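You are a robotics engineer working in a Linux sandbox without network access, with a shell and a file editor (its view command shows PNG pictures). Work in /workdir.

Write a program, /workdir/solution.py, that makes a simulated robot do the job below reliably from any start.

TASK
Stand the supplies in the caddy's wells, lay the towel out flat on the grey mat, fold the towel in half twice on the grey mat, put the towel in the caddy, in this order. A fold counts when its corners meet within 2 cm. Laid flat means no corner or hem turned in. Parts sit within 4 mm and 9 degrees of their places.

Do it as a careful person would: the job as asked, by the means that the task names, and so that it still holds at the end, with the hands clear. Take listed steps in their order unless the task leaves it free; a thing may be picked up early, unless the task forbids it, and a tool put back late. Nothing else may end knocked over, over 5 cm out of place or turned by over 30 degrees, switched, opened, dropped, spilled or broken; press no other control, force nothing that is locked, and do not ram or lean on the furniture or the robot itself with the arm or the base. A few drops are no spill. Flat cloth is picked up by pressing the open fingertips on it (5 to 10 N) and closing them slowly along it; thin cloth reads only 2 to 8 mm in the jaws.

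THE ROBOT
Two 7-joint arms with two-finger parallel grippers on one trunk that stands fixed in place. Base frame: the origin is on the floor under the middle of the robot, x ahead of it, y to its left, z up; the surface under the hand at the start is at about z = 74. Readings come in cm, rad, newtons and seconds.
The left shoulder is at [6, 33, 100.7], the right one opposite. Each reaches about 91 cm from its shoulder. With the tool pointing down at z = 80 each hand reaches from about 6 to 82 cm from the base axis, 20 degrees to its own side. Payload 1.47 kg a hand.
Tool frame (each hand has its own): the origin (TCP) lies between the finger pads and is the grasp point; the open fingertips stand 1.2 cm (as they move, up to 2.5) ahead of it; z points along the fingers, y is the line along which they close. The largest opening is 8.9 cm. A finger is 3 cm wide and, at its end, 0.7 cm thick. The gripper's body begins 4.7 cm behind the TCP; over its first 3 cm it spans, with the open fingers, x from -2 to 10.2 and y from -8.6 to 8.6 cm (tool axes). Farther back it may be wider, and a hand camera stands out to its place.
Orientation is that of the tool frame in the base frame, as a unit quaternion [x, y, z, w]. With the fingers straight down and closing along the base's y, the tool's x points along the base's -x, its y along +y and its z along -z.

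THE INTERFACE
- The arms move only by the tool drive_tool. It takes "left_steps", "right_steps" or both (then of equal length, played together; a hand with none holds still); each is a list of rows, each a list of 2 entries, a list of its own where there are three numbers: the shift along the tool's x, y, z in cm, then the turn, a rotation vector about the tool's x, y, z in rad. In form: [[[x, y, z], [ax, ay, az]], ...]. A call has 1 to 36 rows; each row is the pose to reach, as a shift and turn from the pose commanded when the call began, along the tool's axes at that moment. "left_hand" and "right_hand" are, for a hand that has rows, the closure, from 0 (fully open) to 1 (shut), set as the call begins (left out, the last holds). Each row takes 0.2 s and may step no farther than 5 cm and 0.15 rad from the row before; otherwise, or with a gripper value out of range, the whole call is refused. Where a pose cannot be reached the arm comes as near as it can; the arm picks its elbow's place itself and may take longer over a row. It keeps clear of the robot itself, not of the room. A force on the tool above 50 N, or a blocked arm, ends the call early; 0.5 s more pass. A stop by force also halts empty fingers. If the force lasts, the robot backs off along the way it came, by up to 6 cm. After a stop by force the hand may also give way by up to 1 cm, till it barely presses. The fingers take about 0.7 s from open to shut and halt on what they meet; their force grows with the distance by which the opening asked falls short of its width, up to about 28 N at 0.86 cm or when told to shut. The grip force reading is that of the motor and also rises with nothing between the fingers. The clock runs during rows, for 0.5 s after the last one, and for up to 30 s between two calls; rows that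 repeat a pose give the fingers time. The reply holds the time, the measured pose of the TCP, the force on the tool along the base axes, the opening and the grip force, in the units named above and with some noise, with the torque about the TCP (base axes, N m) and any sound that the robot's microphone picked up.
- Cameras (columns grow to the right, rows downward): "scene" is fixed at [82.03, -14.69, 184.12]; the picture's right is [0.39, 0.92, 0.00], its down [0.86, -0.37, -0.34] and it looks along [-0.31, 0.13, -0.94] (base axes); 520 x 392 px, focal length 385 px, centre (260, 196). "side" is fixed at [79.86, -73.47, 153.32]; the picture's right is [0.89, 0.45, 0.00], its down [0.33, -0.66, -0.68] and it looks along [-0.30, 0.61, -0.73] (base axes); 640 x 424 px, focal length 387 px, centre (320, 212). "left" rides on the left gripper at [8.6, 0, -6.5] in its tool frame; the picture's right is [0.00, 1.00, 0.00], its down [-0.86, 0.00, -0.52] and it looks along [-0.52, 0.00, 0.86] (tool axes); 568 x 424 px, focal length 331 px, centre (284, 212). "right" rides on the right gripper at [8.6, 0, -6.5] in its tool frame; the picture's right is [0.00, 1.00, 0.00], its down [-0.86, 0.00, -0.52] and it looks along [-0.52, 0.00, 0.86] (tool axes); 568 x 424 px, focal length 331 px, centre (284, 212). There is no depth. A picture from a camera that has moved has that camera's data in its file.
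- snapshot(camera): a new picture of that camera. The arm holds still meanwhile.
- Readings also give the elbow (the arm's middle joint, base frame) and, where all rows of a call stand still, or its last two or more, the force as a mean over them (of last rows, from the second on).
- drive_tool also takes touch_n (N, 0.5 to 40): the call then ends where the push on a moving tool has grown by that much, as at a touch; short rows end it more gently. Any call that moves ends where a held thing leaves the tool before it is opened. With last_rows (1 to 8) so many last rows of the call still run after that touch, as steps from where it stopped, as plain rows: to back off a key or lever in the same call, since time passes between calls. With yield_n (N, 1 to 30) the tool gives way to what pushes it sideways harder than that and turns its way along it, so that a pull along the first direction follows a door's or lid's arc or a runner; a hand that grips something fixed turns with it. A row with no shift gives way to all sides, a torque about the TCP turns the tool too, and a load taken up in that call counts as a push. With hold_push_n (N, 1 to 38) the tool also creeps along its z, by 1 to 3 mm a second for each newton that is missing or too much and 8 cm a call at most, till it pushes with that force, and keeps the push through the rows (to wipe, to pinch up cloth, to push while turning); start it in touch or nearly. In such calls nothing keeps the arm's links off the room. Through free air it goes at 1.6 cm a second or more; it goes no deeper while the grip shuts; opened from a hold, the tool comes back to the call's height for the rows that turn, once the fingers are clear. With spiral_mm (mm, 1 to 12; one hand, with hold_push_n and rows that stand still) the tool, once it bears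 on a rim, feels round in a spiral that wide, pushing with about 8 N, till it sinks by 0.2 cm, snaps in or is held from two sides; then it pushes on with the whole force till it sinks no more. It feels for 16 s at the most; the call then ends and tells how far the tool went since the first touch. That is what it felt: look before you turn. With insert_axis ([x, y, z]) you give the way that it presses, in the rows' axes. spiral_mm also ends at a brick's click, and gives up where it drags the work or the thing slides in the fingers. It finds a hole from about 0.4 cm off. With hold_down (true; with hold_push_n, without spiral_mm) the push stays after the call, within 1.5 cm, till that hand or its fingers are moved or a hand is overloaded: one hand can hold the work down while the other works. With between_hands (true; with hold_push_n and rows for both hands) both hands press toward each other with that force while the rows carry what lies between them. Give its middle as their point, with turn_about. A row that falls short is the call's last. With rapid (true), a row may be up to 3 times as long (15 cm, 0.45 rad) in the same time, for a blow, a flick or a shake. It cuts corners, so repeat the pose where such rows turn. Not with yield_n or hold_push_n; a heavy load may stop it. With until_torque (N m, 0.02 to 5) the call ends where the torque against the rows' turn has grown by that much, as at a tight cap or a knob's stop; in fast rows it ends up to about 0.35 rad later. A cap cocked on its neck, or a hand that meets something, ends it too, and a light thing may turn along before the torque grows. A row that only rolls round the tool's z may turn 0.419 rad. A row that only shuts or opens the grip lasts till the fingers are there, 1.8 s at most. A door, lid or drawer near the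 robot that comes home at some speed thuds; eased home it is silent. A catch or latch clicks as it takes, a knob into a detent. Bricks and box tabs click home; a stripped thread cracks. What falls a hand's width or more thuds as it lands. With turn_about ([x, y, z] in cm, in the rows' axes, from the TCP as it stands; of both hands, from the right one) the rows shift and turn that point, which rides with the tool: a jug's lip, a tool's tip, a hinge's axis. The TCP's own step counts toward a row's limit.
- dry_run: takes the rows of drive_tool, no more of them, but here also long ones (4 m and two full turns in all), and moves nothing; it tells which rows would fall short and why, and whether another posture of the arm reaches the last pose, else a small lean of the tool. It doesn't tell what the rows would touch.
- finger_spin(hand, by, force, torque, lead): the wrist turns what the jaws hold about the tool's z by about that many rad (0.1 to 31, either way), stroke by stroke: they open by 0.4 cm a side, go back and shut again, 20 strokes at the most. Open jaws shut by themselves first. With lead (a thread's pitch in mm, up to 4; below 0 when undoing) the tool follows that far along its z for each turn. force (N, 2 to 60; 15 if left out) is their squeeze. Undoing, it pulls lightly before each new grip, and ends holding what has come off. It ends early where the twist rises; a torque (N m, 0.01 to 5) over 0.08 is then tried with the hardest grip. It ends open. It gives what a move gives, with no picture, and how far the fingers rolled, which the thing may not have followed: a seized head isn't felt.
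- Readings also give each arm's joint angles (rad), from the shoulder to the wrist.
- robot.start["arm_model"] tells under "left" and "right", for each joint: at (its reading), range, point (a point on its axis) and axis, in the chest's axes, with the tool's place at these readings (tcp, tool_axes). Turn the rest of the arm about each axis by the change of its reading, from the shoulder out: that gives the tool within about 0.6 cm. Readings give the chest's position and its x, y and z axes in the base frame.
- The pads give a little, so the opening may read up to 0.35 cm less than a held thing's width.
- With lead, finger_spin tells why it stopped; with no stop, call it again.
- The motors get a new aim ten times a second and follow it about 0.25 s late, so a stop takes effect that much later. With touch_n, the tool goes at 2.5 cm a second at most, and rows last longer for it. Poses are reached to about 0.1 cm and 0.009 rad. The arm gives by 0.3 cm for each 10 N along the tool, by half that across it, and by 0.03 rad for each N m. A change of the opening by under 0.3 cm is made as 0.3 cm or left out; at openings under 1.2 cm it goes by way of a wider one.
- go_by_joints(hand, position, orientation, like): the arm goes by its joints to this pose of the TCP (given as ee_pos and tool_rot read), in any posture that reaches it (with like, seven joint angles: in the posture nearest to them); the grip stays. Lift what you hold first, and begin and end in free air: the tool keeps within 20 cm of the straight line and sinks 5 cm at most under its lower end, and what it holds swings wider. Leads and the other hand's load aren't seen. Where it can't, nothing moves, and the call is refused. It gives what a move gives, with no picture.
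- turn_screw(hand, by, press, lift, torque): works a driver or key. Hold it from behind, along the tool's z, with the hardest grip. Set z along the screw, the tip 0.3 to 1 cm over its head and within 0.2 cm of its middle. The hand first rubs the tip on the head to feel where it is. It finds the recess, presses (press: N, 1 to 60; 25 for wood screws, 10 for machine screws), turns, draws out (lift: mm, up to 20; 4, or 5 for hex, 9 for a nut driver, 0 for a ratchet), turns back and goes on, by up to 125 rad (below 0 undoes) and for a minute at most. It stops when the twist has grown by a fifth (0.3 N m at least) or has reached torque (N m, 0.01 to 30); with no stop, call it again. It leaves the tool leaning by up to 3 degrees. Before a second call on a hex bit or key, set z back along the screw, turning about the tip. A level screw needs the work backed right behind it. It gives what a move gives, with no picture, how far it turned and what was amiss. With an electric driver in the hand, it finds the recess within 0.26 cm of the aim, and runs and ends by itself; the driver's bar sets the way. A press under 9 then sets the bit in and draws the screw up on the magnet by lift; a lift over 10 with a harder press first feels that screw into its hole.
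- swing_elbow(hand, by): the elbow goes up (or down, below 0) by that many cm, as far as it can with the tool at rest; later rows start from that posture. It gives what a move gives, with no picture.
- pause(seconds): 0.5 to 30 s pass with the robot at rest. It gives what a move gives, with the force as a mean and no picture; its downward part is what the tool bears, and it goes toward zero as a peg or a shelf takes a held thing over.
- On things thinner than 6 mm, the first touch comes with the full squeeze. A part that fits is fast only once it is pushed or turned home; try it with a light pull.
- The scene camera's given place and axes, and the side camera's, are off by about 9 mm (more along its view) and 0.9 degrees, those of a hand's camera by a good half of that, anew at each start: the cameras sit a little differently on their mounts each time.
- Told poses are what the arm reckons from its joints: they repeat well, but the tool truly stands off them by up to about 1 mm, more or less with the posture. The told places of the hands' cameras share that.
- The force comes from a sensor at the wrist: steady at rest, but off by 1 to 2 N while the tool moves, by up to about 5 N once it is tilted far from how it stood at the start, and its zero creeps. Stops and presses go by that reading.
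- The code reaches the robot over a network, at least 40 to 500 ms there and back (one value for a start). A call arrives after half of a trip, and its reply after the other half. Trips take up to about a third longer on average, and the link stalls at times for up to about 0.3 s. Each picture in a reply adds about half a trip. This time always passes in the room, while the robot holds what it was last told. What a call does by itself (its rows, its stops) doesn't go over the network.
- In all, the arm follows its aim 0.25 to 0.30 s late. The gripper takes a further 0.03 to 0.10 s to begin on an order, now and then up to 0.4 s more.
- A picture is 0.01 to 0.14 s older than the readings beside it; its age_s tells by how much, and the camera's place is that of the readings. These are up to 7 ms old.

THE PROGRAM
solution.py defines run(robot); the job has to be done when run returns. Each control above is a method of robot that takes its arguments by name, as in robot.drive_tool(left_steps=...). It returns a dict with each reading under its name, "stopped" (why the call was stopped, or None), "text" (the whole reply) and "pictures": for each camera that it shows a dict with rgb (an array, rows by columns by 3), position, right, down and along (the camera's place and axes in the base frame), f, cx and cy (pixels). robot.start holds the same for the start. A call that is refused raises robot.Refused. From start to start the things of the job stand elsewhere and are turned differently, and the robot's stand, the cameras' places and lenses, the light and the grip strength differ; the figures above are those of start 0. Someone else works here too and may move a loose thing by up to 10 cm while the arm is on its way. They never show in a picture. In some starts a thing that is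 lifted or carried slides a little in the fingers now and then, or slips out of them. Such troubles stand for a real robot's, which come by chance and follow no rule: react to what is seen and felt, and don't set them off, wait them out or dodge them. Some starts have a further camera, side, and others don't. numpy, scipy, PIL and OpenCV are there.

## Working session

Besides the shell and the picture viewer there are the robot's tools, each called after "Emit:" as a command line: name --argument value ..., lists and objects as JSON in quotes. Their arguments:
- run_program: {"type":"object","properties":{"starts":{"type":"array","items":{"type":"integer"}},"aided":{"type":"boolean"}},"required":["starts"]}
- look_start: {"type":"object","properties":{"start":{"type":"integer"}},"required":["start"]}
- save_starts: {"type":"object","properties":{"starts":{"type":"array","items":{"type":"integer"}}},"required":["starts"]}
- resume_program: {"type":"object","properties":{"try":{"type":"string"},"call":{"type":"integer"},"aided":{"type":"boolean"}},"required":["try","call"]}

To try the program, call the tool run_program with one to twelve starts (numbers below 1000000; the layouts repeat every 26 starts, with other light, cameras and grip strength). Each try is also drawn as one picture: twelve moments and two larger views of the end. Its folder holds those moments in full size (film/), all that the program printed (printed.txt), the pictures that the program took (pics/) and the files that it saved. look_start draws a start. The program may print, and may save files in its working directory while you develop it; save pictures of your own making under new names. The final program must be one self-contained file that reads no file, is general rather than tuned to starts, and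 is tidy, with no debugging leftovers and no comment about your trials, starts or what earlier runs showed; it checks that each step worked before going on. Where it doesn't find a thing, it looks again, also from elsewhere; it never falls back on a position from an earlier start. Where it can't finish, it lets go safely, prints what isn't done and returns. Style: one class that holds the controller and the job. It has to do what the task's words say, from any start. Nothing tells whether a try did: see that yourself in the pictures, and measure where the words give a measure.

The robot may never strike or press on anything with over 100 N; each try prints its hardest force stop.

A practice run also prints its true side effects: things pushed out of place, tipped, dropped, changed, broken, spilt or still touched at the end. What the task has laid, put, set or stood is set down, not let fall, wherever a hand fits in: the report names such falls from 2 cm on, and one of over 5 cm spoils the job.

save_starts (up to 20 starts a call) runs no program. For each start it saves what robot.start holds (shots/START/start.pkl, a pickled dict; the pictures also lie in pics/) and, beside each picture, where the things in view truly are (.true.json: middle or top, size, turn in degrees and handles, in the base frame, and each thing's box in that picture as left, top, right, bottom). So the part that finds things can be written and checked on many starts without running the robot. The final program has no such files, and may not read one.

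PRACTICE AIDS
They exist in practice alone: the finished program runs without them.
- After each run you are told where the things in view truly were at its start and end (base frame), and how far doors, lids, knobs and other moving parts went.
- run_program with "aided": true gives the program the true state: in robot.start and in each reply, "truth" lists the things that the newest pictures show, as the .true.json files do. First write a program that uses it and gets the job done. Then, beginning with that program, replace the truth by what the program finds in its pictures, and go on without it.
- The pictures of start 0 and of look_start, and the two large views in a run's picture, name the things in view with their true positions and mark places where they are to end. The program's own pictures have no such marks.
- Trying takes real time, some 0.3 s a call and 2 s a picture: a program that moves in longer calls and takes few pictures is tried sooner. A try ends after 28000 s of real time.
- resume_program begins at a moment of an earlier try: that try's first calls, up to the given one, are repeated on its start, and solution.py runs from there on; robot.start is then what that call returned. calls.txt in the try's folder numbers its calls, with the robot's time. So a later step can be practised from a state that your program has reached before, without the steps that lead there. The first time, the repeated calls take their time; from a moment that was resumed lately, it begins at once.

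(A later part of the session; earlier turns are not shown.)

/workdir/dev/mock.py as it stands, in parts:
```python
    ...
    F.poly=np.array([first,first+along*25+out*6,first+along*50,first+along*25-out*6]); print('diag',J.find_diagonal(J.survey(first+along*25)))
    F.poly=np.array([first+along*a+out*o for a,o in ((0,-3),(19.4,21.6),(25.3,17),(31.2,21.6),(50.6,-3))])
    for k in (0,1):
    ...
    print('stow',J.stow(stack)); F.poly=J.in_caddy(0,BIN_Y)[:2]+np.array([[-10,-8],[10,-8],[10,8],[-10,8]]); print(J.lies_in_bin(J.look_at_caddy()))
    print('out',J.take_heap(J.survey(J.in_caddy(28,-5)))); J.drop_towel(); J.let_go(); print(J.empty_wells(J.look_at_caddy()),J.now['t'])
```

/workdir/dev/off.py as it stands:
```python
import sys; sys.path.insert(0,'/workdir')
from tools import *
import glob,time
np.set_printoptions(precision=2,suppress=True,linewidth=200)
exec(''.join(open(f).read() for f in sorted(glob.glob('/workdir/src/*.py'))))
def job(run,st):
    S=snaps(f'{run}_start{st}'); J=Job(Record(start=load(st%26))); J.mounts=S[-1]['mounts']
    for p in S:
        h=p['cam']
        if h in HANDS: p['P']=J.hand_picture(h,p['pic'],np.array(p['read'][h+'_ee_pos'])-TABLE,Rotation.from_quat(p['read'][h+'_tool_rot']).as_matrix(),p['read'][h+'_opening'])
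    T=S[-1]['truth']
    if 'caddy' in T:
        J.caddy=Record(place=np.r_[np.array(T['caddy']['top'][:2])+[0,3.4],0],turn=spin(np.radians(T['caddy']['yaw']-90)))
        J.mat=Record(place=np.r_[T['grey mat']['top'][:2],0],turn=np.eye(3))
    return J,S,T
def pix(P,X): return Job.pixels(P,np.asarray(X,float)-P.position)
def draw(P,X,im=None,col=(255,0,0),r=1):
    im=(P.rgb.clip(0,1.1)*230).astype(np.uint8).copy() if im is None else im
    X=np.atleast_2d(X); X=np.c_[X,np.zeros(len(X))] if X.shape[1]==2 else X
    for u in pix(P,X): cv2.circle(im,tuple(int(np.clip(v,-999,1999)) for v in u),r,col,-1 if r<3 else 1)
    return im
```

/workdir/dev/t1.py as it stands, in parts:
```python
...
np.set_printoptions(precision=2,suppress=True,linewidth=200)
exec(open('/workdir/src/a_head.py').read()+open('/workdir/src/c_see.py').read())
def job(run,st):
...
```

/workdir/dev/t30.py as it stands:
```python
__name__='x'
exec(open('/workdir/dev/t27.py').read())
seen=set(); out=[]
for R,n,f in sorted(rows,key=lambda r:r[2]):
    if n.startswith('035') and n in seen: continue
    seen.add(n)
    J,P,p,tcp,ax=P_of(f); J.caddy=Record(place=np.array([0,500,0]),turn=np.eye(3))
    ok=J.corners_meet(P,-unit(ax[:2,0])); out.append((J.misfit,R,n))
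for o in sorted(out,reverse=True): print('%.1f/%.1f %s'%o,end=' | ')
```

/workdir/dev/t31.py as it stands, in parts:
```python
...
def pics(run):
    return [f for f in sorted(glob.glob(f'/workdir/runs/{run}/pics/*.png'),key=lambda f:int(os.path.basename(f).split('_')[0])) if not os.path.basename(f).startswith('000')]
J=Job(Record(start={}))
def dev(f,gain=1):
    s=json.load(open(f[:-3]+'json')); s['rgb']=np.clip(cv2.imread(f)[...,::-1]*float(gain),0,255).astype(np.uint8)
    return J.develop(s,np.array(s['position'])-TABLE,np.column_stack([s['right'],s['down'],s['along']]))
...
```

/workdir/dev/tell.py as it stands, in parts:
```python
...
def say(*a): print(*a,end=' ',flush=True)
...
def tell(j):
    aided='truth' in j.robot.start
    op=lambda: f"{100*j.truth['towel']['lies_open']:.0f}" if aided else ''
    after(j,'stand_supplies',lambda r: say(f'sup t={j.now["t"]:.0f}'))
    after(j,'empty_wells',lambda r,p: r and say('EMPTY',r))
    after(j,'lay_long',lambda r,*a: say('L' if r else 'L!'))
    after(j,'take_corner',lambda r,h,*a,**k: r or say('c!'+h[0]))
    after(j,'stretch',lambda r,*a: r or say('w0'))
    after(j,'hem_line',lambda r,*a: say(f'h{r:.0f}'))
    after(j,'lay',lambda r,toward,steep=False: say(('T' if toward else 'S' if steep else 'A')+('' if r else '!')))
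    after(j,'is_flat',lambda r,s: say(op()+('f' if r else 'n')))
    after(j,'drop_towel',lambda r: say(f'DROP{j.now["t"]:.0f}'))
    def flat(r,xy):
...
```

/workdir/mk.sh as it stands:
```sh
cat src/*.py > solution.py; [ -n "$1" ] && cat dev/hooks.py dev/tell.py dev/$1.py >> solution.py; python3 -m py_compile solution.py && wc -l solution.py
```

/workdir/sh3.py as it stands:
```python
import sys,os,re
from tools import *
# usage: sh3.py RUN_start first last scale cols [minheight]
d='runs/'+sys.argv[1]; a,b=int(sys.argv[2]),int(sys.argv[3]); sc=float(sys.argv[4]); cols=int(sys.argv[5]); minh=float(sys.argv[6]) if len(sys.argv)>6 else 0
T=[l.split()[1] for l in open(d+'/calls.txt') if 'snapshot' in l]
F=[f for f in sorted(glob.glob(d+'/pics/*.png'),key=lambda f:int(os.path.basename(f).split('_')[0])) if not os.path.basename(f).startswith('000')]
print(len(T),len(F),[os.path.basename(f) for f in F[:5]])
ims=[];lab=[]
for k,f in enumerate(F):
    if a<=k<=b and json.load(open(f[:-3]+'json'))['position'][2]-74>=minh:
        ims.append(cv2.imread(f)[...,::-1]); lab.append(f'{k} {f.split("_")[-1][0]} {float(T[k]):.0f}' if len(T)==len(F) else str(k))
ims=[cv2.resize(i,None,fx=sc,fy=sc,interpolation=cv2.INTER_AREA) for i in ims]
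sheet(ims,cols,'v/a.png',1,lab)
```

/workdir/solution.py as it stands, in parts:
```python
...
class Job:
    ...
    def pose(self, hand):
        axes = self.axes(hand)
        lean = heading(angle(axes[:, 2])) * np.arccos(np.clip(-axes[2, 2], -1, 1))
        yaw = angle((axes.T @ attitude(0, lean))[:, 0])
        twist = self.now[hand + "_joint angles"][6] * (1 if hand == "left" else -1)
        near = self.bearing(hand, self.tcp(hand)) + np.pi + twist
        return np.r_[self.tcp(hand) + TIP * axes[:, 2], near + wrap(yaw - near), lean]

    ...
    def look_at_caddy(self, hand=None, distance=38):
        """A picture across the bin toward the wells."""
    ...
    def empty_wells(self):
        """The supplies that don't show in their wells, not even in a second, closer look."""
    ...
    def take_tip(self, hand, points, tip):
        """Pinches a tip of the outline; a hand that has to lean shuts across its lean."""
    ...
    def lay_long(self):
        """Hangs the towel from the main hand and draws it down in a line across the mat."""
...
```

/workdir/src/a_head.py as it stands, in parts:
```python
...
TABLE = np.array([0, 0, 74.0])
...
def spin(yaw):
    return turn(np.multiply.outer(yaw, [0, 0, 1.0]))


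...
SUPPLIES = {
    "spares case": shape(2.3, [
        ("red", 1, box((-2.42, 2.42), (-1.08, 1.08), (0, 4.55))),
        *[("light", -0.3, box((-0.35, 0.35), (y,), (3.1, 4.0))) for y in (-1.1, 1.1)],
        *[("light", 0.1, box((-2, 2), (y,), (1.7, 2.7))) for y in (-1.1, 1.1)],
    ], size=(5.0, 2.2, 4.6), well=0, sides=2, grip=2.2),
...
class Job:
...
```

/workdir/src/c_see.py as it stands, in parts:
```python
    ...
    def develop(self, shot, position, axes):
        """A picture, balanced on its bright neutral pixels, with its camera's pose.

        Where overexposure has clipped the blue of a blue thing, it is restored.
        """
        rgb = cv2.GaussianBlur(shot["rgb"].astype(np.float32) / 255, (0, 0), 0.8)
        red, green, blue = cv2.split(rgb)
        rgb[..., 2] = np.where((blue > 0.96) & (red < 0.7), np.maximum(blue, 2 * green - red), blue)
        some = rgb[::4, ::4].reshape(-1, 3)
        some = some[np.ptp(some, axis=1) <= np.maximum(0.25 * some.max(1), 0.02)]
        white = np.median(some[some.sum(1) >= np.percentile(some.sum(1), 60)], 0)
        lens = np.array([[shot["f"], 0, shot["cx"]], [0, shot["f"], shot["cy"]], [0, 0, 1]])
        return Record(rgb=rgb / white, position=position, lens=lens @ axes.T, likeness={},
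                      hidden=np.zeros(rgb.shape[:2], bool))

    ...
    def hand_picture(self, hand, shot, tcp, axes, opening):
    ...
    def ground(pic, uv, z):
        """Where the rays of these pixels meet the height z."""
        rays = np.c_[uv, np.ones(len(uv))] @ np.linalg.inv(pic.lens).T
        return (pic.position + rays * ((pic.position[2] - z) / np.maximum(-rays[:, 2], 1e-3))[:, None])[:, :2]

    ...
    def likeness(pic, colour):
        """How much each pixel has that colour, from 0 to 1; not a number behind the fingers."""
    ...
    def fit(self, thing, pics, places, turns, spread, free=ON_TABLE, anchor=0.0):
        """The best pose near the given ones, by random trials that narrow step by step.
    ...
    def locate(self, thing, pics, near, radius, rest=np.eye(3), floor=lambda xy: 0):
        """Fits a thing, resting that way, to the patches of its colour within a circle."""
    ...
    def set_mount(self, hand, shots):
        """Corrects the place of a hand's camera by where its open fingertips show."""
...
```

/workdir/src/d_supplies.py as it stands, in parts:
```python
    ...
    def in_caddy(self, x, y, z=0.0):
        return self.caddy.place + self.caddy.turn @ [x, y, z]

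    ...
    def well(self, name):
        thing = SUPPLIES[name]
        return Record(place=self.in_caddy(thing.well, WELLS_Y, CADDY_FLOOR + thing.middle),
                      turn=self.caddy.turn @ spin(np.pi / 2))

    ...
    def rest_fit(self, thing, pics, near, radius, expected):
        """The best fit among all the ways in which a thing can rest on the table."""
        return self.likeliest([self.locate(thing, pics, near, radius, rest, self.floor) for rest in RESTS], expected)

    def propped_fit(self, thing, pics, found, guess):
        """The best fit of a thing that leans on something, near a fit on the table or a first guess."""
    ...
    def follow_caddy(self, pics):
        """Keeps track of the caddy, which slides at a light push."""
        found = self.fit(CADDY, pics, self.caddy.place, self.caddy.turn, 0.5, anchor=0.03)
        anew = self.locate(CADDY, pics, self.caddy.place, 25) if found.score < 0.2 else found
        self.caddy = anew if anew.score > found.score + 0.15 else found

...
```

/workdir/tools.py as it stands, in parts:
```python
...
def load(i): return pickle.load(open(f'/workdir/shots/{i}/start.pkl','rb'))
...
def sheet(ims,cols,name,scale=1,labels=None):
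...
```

View /workdir/v/a.png

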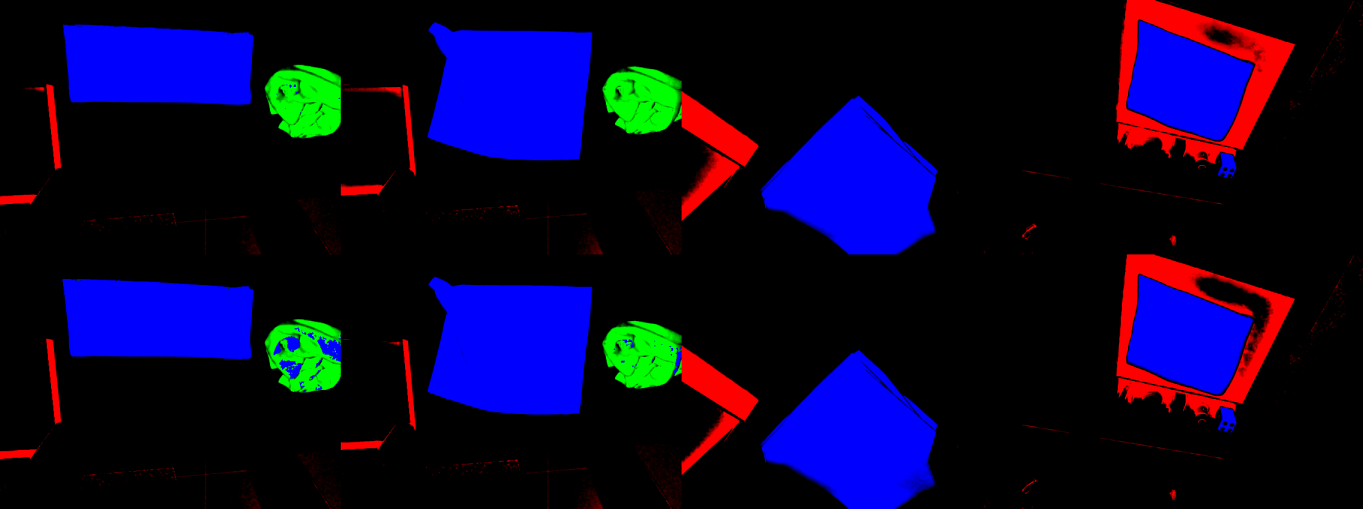

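```bash
cd /workdir && python3 - <<'E'
def sub(f,a,b,n=1):
    s=open(f).read(); assert s.count(a)==n,(f,a,s.count(a)); open(f,'w').write(s.replace(a,b))
sub('src/c_see.py',"np.where((blue > 0.96) & (red < 0.7), np","np.where((blue > 0.96) & (green < 0.93) & (red < 0.7), np")
sub('dev/mock.py',"J.empty_wells(J.look_at_caddy())","J.empty_wells()")
sub('dev/mock.py',"    F.poly=np.array([first+along*a","    J.veer=0.3; print('veer',J.take_tip(J.main,F.poly,first),J.lay_long(),J.pose(J.main)); J.veer=0.0\n    F.poly=np.array([first+along*a")
sub('dev/tell.py',"lambda r,p: r and say('EMPTY',r)","lambda r: r and say('EMPTY',r)")
E
sh mk.sh; awk 'length>120' solution.py; python3 dev/t31.py >/dev/null; python3 dev/mock.py 2>&1 | tr '\n' '|'; python3 dev/t30.py | cut -c1-400; diff /tmp/solution_037.py solution.py
```

```text
1419 solution.py
<string>:33: RuntimeWarning: invalid value encountered in divide|start 0 [-2.  0.]|heap True|[ 32.  -11.2] [ 0.7  -0.71] [0.71 0.7 ]|diag True|veer False True [ 32.   -11.2   12.     4.21   0.     0.  ]|hem False|hem False|smooth [39.7  31.21 39.55 31.08]|f1 True|f2 True|[20.28 15.9  20.21 15.88]|left True [58.43 -8.38  7.    3.93  0.    0.  ]|release at [ 21.76 -15.95   1.75   3.93   0.     0.  ] 1.3943855309989726|left True [58.79 -8.09  7.    3.93  0.    0.  ]|release at [ 8.3  -6.    1.    2.36  0.   -0.  ] -0.18534794999569515|stow False|True|out True|release at [0.26 0.09 4.   4.05 0.   0.  ] -0.0|['spares case', 'cell tester', 'receiver battery', 'grease pot', 'shaft oiler'] 376.59999999999957|start 17 [-2.  0.]|heap True|[32.   7.8] [0.7  0.71] [ 0.71 -0.7 ]|diag True|veer False True [32.    7.8  12.    2.07  0.    0.  ]|hem False|hem False|smooth [39.52 31.06 39.54 31.06]|f1 True|f2 True|[20.18 15.96 20.22 15.91]|left True [58.47 36.59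  7.    3.93 -0.    0.  ]|release at [ 21.8  -15.98   1.75   3.93   0.    -0.  ] 0.6703172530265515|left True [58.77 36.89  7.    3.93  0.    0.  ]|release at [ 8.3  -6.    1.    2.36  0.   -0.  ] -1.1592875982083037|stow False|True|out True|release at [ 0.24 -0.11  4.    3.73 -0.    0.  ] 0.0|['spares case', 'cell tester', 'receiver battery', 'grease pot', 'shaft oiler'] 351.5999999999996|start 20 [-5.25  0.  ]|heap True|[ 40.  -37.2] [ 0.6 -0.8] [0.8 0.6]|diag True|veer False True [ 40.   -37.2   12.     4.07   0.     0.  ]|hem False|hem False|smooth [39.56 31.18 39.74 31.15]|f1 True|f2 True|[20.28 15.92 20.27 15.94]|left True [ 55.23 -38.37   7.     3.93   0.    -0.  ]|release at [ 18.56 -15.95   1.75   3.93   0.    -0.  ] -0.8334092478275252|left True [ 55.54 -38.08   7.     3.93  -0.     0.  ]|release at [ 8.3  -6.    1.    2.36  0.   -0.  ] 0.96061621387986|stow False|True|out True|release at [ 0.24 -0.06  4.    3.52 -0.    0.  ] -0.0|['spares case', 'cell tester', 'receiver battery', 'grease pot', 'shaft oiler'] 365.3999999999996|start 25 [-8.4  1.7]|heap True|[ 39.93 -42.2 ] [ 0.6 -0.8] [0.8 0.6]|diag True|veer False True [ 39.93 -42.2   12.     4.07  -0.    -0.  ]|hem False|hem False|smooth [39.61 31.19 39.57 31.16]|f1 True|f2 True|[20.17 15.82 20.23 15.91]|stow False|True|out True|release at [ 0.19 -0.04  4.    3.35 -0.    0.  ] -0.0|['spares case', 'cell tester', 'receiver battery', 'grease pot', 'shaft oiler'] 350.79999999999967|3.8/3.8 032 46 | 3.0/-1.0 036 206 | 2.6/2.0 032 20 | 2.5/-1.0 036 202 | 2.3/1.8 028 128 | 2.1/-1.0 036 207 | 2.0/1.7 030 176 | 2.0/1.6 030 142 | 1.8/2.6 035 129 | 1.6/1.9 028 115 | 1.5/1.5 030 154 | 1.5/1.5 030 169 | 1.5/1.8 035 11 | 1.5/1.5 030 154 | 1.4/1.6 028 143 | 1.4/1.8 028 122 | 1.4/1.5 028 115 | 1.3/1.7 035 0 | 1.3/1.3 035 15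 | 1.3/2.5 028 128 | 1.3/1.4 028 112 | 1.3/-1.0 036 201 | 1.3/1.
153c153,154
<         self.misfit = 0.0
---
>         self.stacks = 0
>         self.misfit = self.veer = 0.0
320c321,324
<         """A picture, balanced on its bright neutral pixels, with its camera's pose."""
---
>         """A picture, balanced on its bright neutral pixels, with its camera's pose.
> 
>         Where overexposure has clipped the blue of a blue thing, it is restored.
>         """
321a326,327
>         red, green, blue = cv2.split(rgb)
>         rgb[..., 2] = np.where((blue > 0.96) & (green < 0.93) & (red < 0.7), np.maximum(blue, 2 * green - red), blue)
762c768
<     def look_at_caddy(self):
---
>     def look_at_caddy(self, hand=None, distance=38):
765c771
<         hand = self.nearer(xy)
---
>         hand = hand or self.nearer(xy)
768c774
<         pic = self.look(hand, xy, 38, np.clip(twist, -2, 2))
---
>         pic = self.look(hand, xy, distance, np.clip(twist, -2, 2))
772,773c778,785
<     def empty_wells(self, pic):
<         return [name for name in SUPPLIES if not self.shows_seated(name, pic, 0.25)]
---
>     def empty_wells(self):
>         """The supplies that don't show in their wells, not even in a second, closer look."""
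>         missing = list(SUPPLIES)
>         for view in ((None, 38), ("left", 32)):
>             if missing:
>                 pic = self.look_at_caddy(*view)
>                 missing = [name for name in missing if not self.shows_seated(name, pic, 0.25)]
>         return missing
794c806
<         for name in self.empty_wells(self.look_at_caddy()):
---
>         for name in self.empty_wells():
812c824,825
<         self.mat = self.search(MAT, 0.15, self.in_caddy(0, -40), 30) or self.search(MAT, 0.25)
---
>         beside = self.in_caddy(0, -40), 30
>         self.mat = self.search(MAT, 0.15, *beside) or self.search(MAT, 0.07, *beside) or self.search(MAT, 0.25)
1039c1052,1053
<         main, pose, first, along = self.main, self.pose(self.main), self.line.first, self.line.along
---
>         main, pose, first = self.main, self.pose(self.main), self.line.first
>         along = unit(self.line.along + self.veer * self.line.out)
1052c1066,1069
<         """Takes the towel by two opposite corners: whatever hangs lowest from a hand is a corner."""
---
>         """Takes the towel by two opposite corners: whatever hangs lowest from a hand is a corner.
> 
>         If that corner lands where it can't be taken, the next line veers to another place.
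>         """
1061a1079
>             self.veer = 0.0 if held or self.veer else self.random.uniform(0.2, 0.35)
1276,1277c1294,1295
<         """By how much the demands on a neat stack are eased as the rounds run out."""
<         return 0.1 * max(ROUNDS - self.rounds - 10, 0)
---
>         """By how much the demands on a neat stack are eased after many stacks, or with few rounds left."""
>         return 0.4 * max(self.stacks - 3, 0) + 0.2 * max(10 - self.rounds, 0)
1377,1379c1395,1398
<             self.done += bool(stack)
<             if stack and self.stow(stack):
<                 return
---
>             if stack:
>                 self.done, self.stacks = 3, self.stacks + 1
>                 if self.stow(stack):
>                     return
1390c1409
<             for name in self.empty_wells(self.look_at_caddy()):
---
>             for name in self.empty_wells():
```

View /workdir/v/a.png

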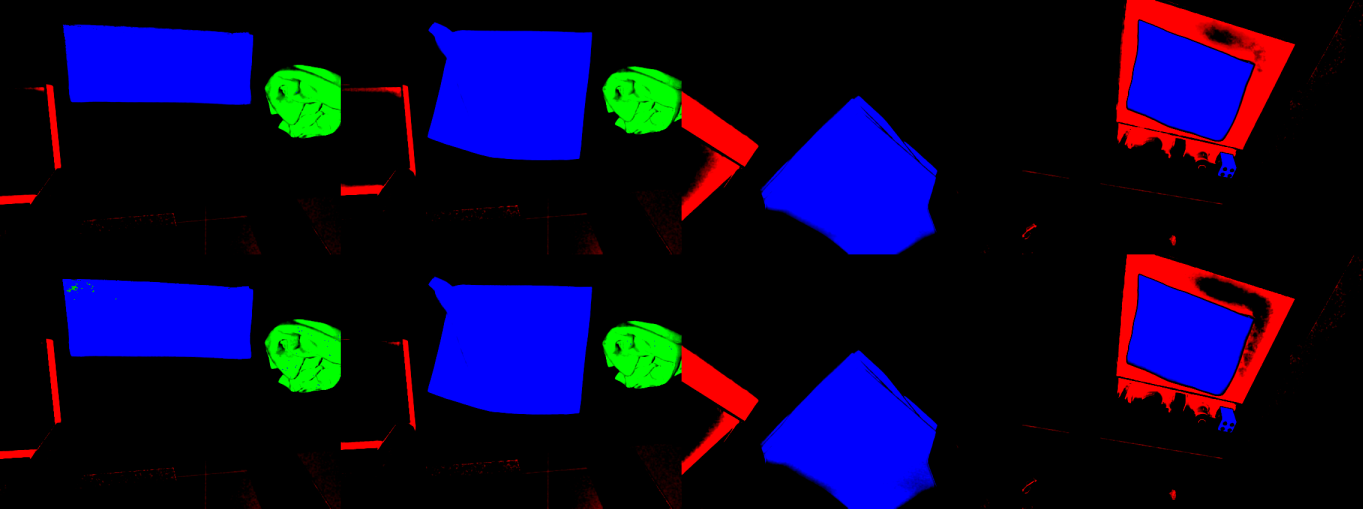

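```bash
cd /workdir && sed -i '/J.veer=0.3; print/d' dev/mock.py && python3 dev/mock.py 2>&1 | grep -E "hem|Error|Warn" | tr '\n' '|'; python3 sh3.py 037_start215 38 200 0.24 14; cp v/a.png v/b.png; python3 sh3.py 037_start222 38 200 0.24 14; cp v/a.png v/c.png;  python3 sh3.py 037_start223 38 200 0.24 14; python3 -c "
import cv2,numpy as np
cv2.imwrite('v/a.png',np.vstack([cv2.imread(f'v/{k}.png') for k in 'bca']))"
```

```text
hem False|hem False|hem False|hem False|hem False|hem False|hem False|hem False|109 109 ['005_left.png', '007_left.png', '010_left.png', '016_right.png', '018_right.png']
105 105 ['003_left.png', '006_left.png', '008_left.png', '013_right.png', '016_right.png']
102 102 ['003_left.png', '006_left.png', '008_left.png', '014_right.png', '016_right.png']
```

View /workdir/v/a.png

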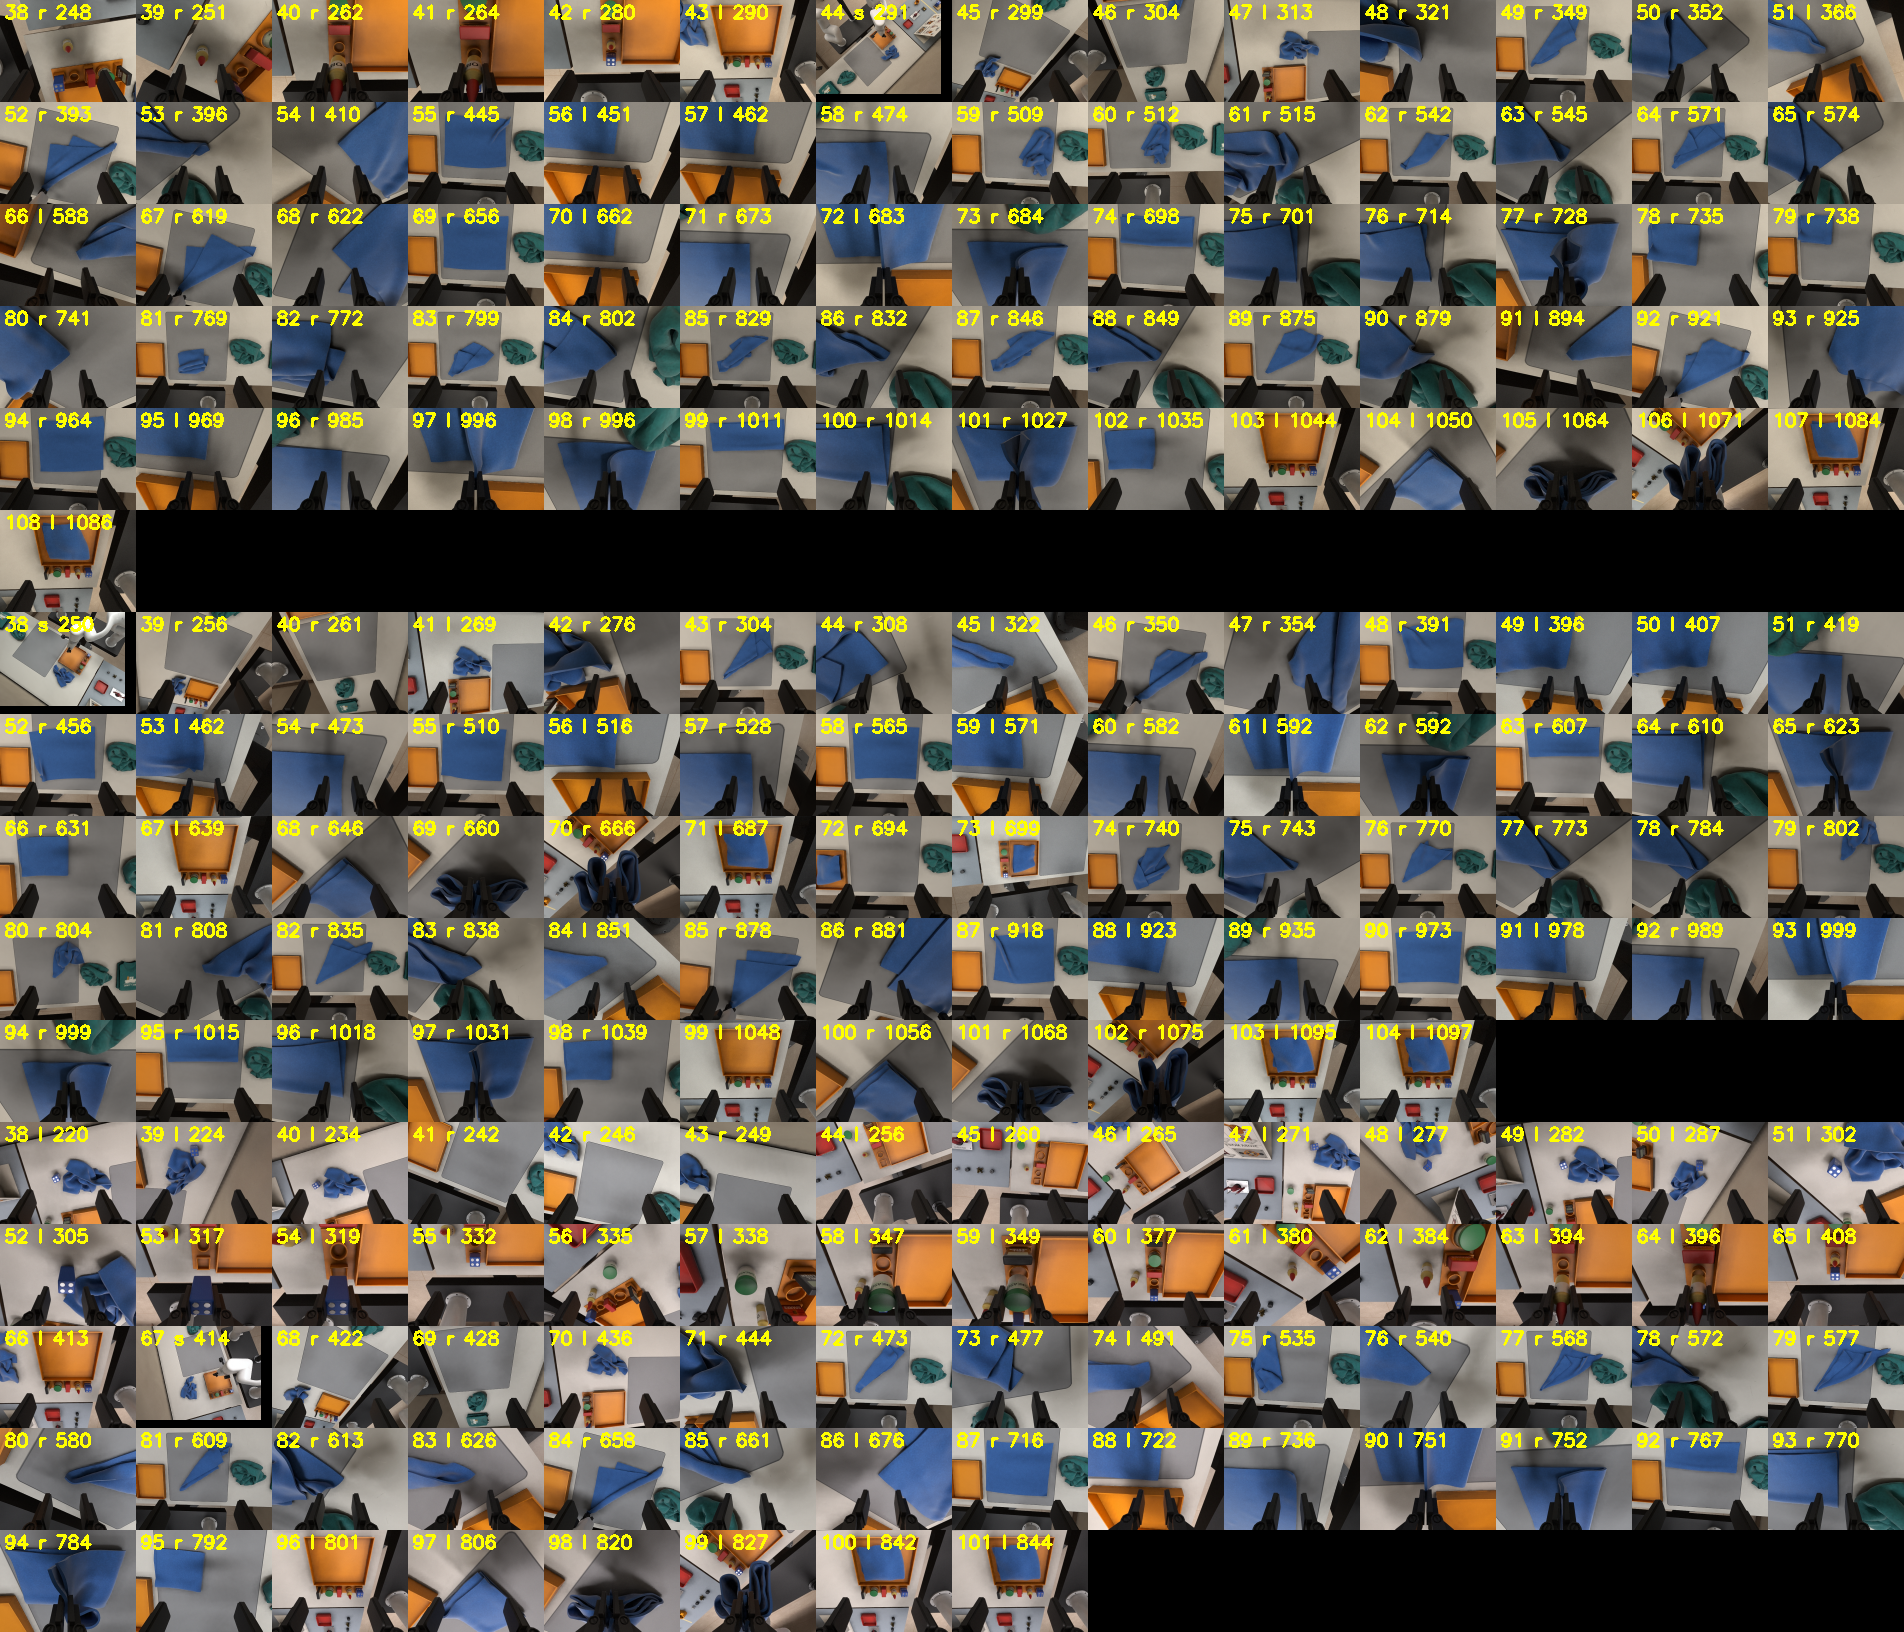

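```bash
cd /workdir && cp -r src /tmp/src_038 && cp /tmp/src_037/*.py src/ && python3 dev/mock.py 2>&1 | grep -E "^hem" | tr '\n' '|'; cp /tmp/src_038/*.py src/; sh mk.sh; python3 sh3.py 037_start223 9 52 0.33 11; cat > dev/t32.py <<'E'
__name__='x'
exec(open('/workdir/dev/t31.py').read())
F=pics('037_start223'); J.caddy=Record(place=np.array([39.5,13.8,0]),turn=np.eye(3)); B=SUPPLIES['receiver battery']
for ks in ((9,10,11),):
    f=J.locate(B,[dev(F[k]) for k in ks],J.in_caddy(14,12),35,floor=J.floor); print(ks,f.place,f.score)
for k in range(22,53):
    P=dev(F[k]); f=J.fit(B,[P],[73.6,24.5,2.8],spin(np.radians(15)),0.4); print(k,f.place,round(f.score,2),end=' | ')
E
python3 dev/t32.py
```

```text
hem False|hem False|1419 solution.py
102 102 ['003_left.png', '006_left.png', '008_left.png', '014_right.png', '016_right.png']
(9, 10, 11) [66.92 21.82  2.7 ] 0.022184586545230787
22 [73.6 24.5  2.8] 0.0 | 23 [73.6 24.5  2.8] 0.0 | 24 [73.5 25.1  2.8] 0.33 | 25 [72.77 24.81  2.8 ] 0.57 | 26 [73.6 24.5  2.8] 0.0 | 27 [73.38 24.05  2.8 ] 0.98 | 28 [73.6 24.5  2.8] 0.0 | 29 [73.15 24.32  2.8 ] 0.47 | 30 [73.91 24.59  2.8 ] 0.47 | 31 [73.86 25.02  2.8 ] 0.62 | 32 [74.16 24.6   2.8 ] 0.96 | 33 [74.01 24.04  2.8 ] 0.5 | 34 [74.09 24.53  2.8 ] 1.03 | 35 [73.49 24.46  2.8 ] 0.52 | 36 [73.97 25.08  2.8 ] 0.46 | 37 [74.08 24.02  2.8 ] 0.9 | 38 [74.09 24.77  2.8 ] 0.77 | 39 [73.45 24.57  2.8 ] 0.64 | 40 [74.27 24.66  2.8 ] 0.71 | 41 [73.6 24.5  2.8] 0.0 | 42 [73.6 24.5  2.8] 0.0 | 43 [73.6 24.5  2.8] 0.0 | 44 [73.6 24.5  2.8] 0.0 | 45 [73.6 24.5  2.8] 0.0 | 46 [73.93 24.69  2.8 ] 0.4 | 47 [73.85 24.96  2.8 ] 0.68 | 48 [74.   24.14  2.8 ] 0.86 | 49 [74.01 24.92  2.8 ] 0.98 | 50 [73.31 24.65  2.8 ] 0.81 | 51 [73.99 24.8   2.8 ] 0.82 | 52 [73.66 24.87  2.8 ] 0.51 | 
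```

View /workdir/v/a.png

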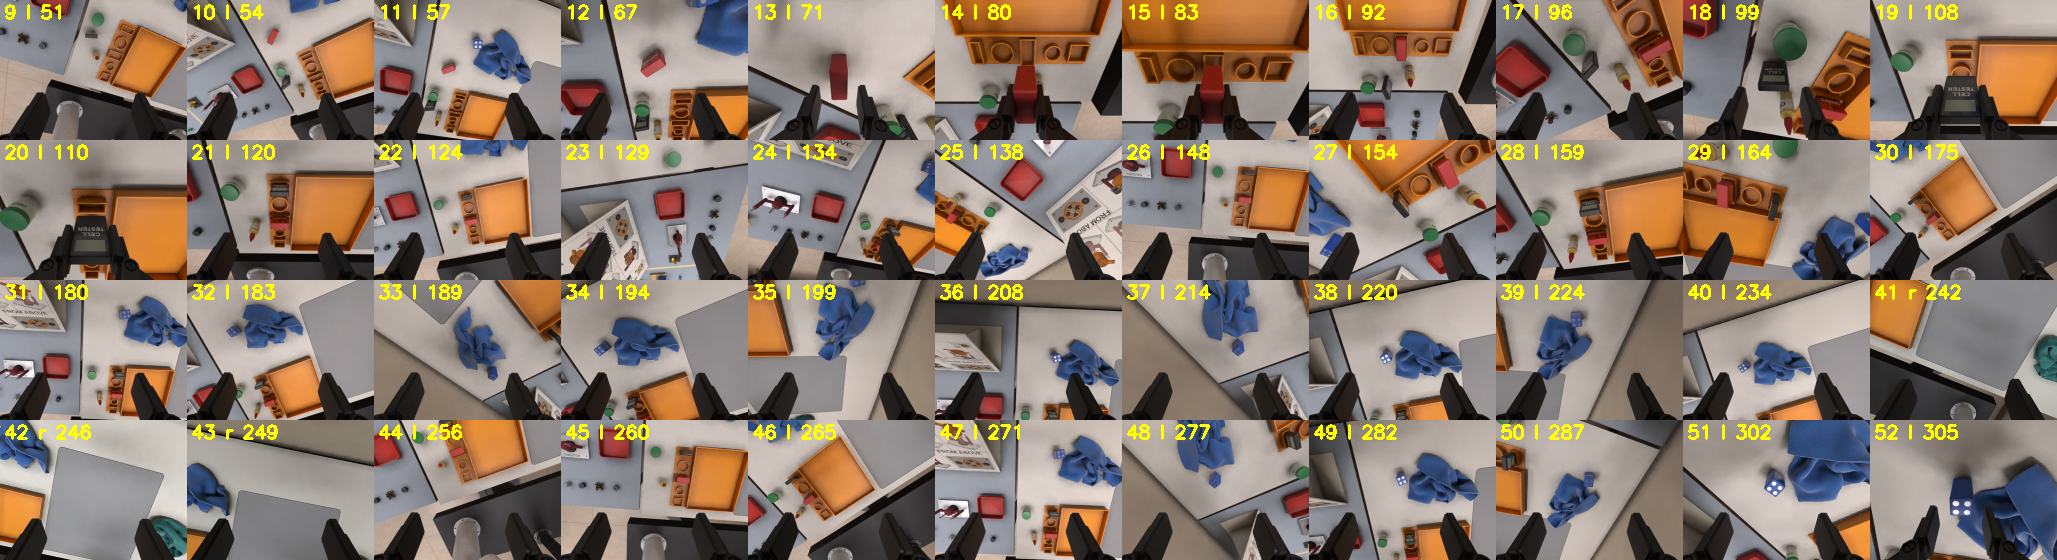

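Emit:
save_starts --starts '[223]'

```text
shots/223: start.pkl, pics/000_scene.true.json, pics/000_right.true.json, pics/000_left.true.json, pics/000_side.true.json
```

```bash
cd /workdir && cat > dev/t32.py <<'E'
__name__='x'
exec(open('/workdir/dev/t31.py').read())
F=pics('037_start223'); start=load(223); J=Job(Record(start=start))
def shot(f):
    s=json.load(open(f[:-3]+'json')); s['rgb']=cv2.imread(f)[...,::-1]; s['position']=np.array(s['position']); return s
s0=start['pictures']['left']; A=Rotation.from_quat(start['left_tool_rot']).as_matrix().T
off=A@(s0['position']-np.array(start['left_ee_pos'])); cam=A@np.column_stack([s0['right'],s0['down'],s0['along']])
print(J.set_mount('left',[s0]+[shot(F[k]) for k in range(3)]))
def hp(k):
    s=shot(F[k]); ax=np.column_stack([s['right'],s['down'],s['along']])@cam.T
    return J.hand_picture('left',s,s['position']-TABLE-ax@off,ax,8.88)
J.caddy=Record(place=np.array([39.5,13.8,0]),turn=np.eye(3)); B=SUPPLIES['receiver battery']; last=J.well('receiver battery')
P={k:hp(k) for k in [9,10,11]+list(range(22,41))+list(range(44,51))}
for rep in range(3):
    f=J.locate(B,[P[k] for k in (9,10,11)],J.in_caddy(14,12),35,floor=J.floor); print('list',f.place,round(f.score,2))
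for k in (22,26,30,31,35,36,40,47):
    xy=J.ground(P[k],np.array([[284,170]]),0)[0]
    print(k,xy,end=' ')
    for rep in range(3):
        f=J.rest_fit(B,[P[k]],xy,30,last); print(f.place,round(f.score,2),end=' ')
    print()
for k in (23,27,32,37,48):
    ps=[P[k],P[k+1],P[k+2]]; xy=np.mean([J.ground(p,np.array([[284,170]]),0)[0] for p in ps],0)
    f=J.rest_fit(B,ps,xy,6,last); g=J.propped_fit(B,ps,f,f); print('ex',k,xy,f.place,round(f.score,2),g.place,round(g.score,2))
sheet([np.nan_to_num(np.dstack([J.likeness(P[k],'blue')]*3))*255 for k in (11,22,26,27,31,36,37,38)],4,'v/a.png',.6)
E
time python3 dev/t32.py
```

```text
0.19245642259998644
list [66.99 21.61  2.7 ] 0.01
list [67.07 21.58  2.7 ] 0.03
list [67.07 21.58  2.7 ] 0.03
22 [49.77 23.95] [65.88  1.8   1.44] 0.36 [65.89  1.79  1.44] 0.35 [67.13 21.41  2.7 ] 0.17 
26 [39.82 35.74] [39.82 35.74  2.7 ] 0.0 [39.82 35.74  2.7 ] 0.0 [39.82 35.74  2.7 ] 0.0 
30 [39.86  8.54] [64.3   9.62  2.7 ] 0.13 [64.11  9.72  2.7 ] 0.11 [64.27  9.29  1.44] 0.24 
31 [65.02 35.86] [73.99 24.71  2.7 ] 0.62 [74.  24.7  2.7] 0.62 [73.99 24.71  2.7 ] 0.61 
35 [70.89  6.91] [65.27 -0.01  1.44] 0.14 [65.52 -0.24  1.44] 0.12 [65.27 -0.01  1.44] 0.15 
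36 [82.02 35.84] [73.94 24.71  2.7 ] 0.47 [73.94 24.71  2.7 ] 0.47 [73.94 24.7   2.7 ] 0.47 
40 [82.    8.79] [74.04 24.7   2.7 ] 0.72 [74.04 24.7   2.7 ] 0.72 [74.04 24.7   2.7 ] 0.72 
47 [64.98 35.64] [74.01 24.69  2.7 ] 0.67 [74.01 24.68  2.7 ] 0.67 [74.01 24.68  2.7 ] 0.67 
ex 23 [56.17 47.61] [56.17 47.61  2.7 ] 0.0 [56.54 48.17  4.53] 0.0
ex 27 [49.97 24.64] [49.97 24.64  3.1 ] 0.0 [50.92 24.03  2.77] 0.0
ex 32 [68.71  7.24] [65.46  1.52  2.7 ] 0.07 [66.11  1.67  3.55] 0.24
ex 37 [79.49 17.93] [77.68 17.23  2.7 ] -0.19 [78.38 16.35  1.47] 0.02
ex 48 [74.06 24.51] [73.76 24.7   2.7 ] 0.76 [73.9  24.53  2.37] 0.71
real	1m20.993s
user	1m19.010s
sys	0m3.297s
```

View /workdir/v/a.png

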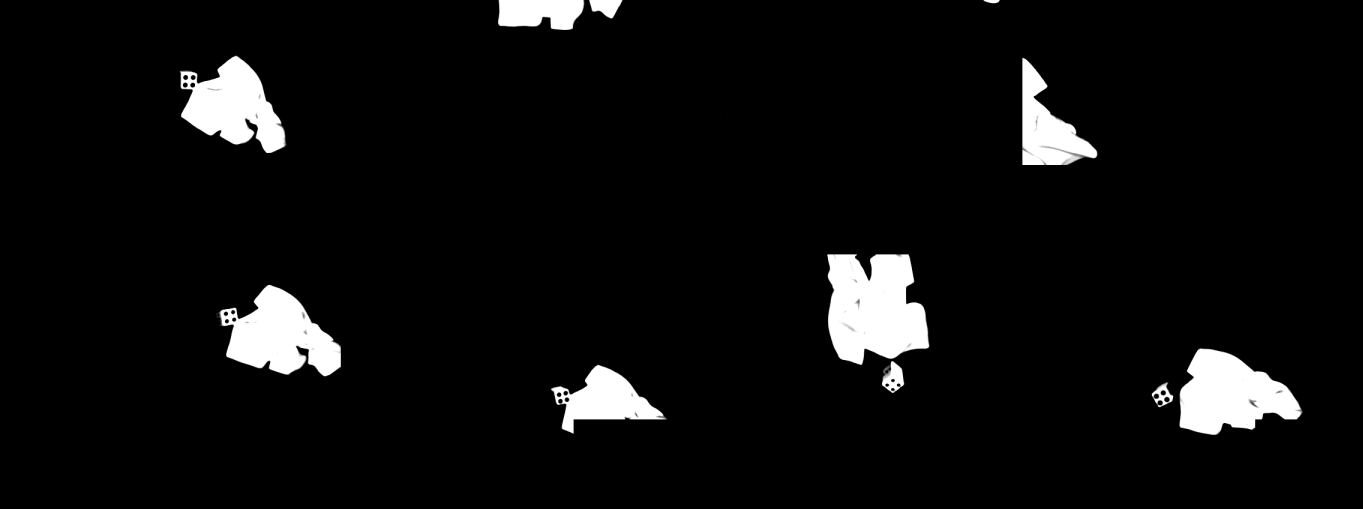

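```bash
cd /workdir && grep -h "<set_mount" runs/036_*/log.txt | awk '{printf "%s ",$2}'; echo; sed -i '/^P={k:hp/,$d' dev/t32.py && cat >> dev/t32.py <<'E'
B=SUPPLIES['cell tester']; J.caddy=Record(place=np.array([39.4,14.0,0]),turn=spin(np.radians(-1))); last=J.well('cell tester')
P={k:hp(k) for k in (17,18,21,23,24,25,27,28,29,32,33,34,37,38,39,66,101)}
for k in (21,27,28,29,66,101):
    J.follow_caddy([P[k]]); w=J.well('cell tester'); f=J.fit(B,[P[k]],w.place,w.turn,0.2,np.eye(6)[:2]); print(k,f.place,round(f.score,2))
for k in (23,27,32,37):
    ps=[P[k],P[k+1],P[k+2]]; xy=np.mean([J.ground(p,np.array([[284,170]]),0)[0] for p in ps],0)
    f=J.rest_fit(B,ps,xy,6,last); print('ex',k,xy,f.place,round(f.score,2))
ks=(18,21,27,28,29,66,24,33)
sheet([(P[k].rgb.clip(0,1)*255) for k in ks[:4]]+[np.nan_to_num(J.likeness(P[k],'slate'))*255 for k in ks[:4]]+[(P[k].rgb.clip(0,1)*255) for k in ks[4:]]+[np.nan_to_num(J.likeness(P[k],'slate'))*255 for k in ks[4:]],4,'v/a.png',.75)
E
time python3 dev/t32.py
```

```text
0.27 0.24 0.01 -0.10 0.27 0.06 0.26 -0.03 0.14 0.21 0.26 0.25 0.01 0.03 0.12 0.25 0.11 0.17 0.23 0.15 0.09 0.21 0.12 0.16 
0.19245642259998644
21 [49.81 24.33  3.6 ] 0.39
27 [49.77 24.24  3.6 ] 0.4
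28 [49.8  24.48  3.6 ] 0.49
29 [49.39 24.47  3.6 ] 0.39
66 [49.88 24.04  3.6 ] 0.33
101 [49.91 24.06  3.6 ] 0.35
ex 23 [56.17 47.61] [56.07 48.11  3.2 ] 0.15
ex 27 [49.97 24.64] [49.78 24.41  3.6 ] 0.43
ex 32 [68.71  7.24] [70.47  4.07  3.2 ] 0.22
ex 37 [79.49 17.93] [80.95 13.59  3.2 ] 0.11
real	0m10.920s
user	0m10.764s
sys	0m0.308s
```

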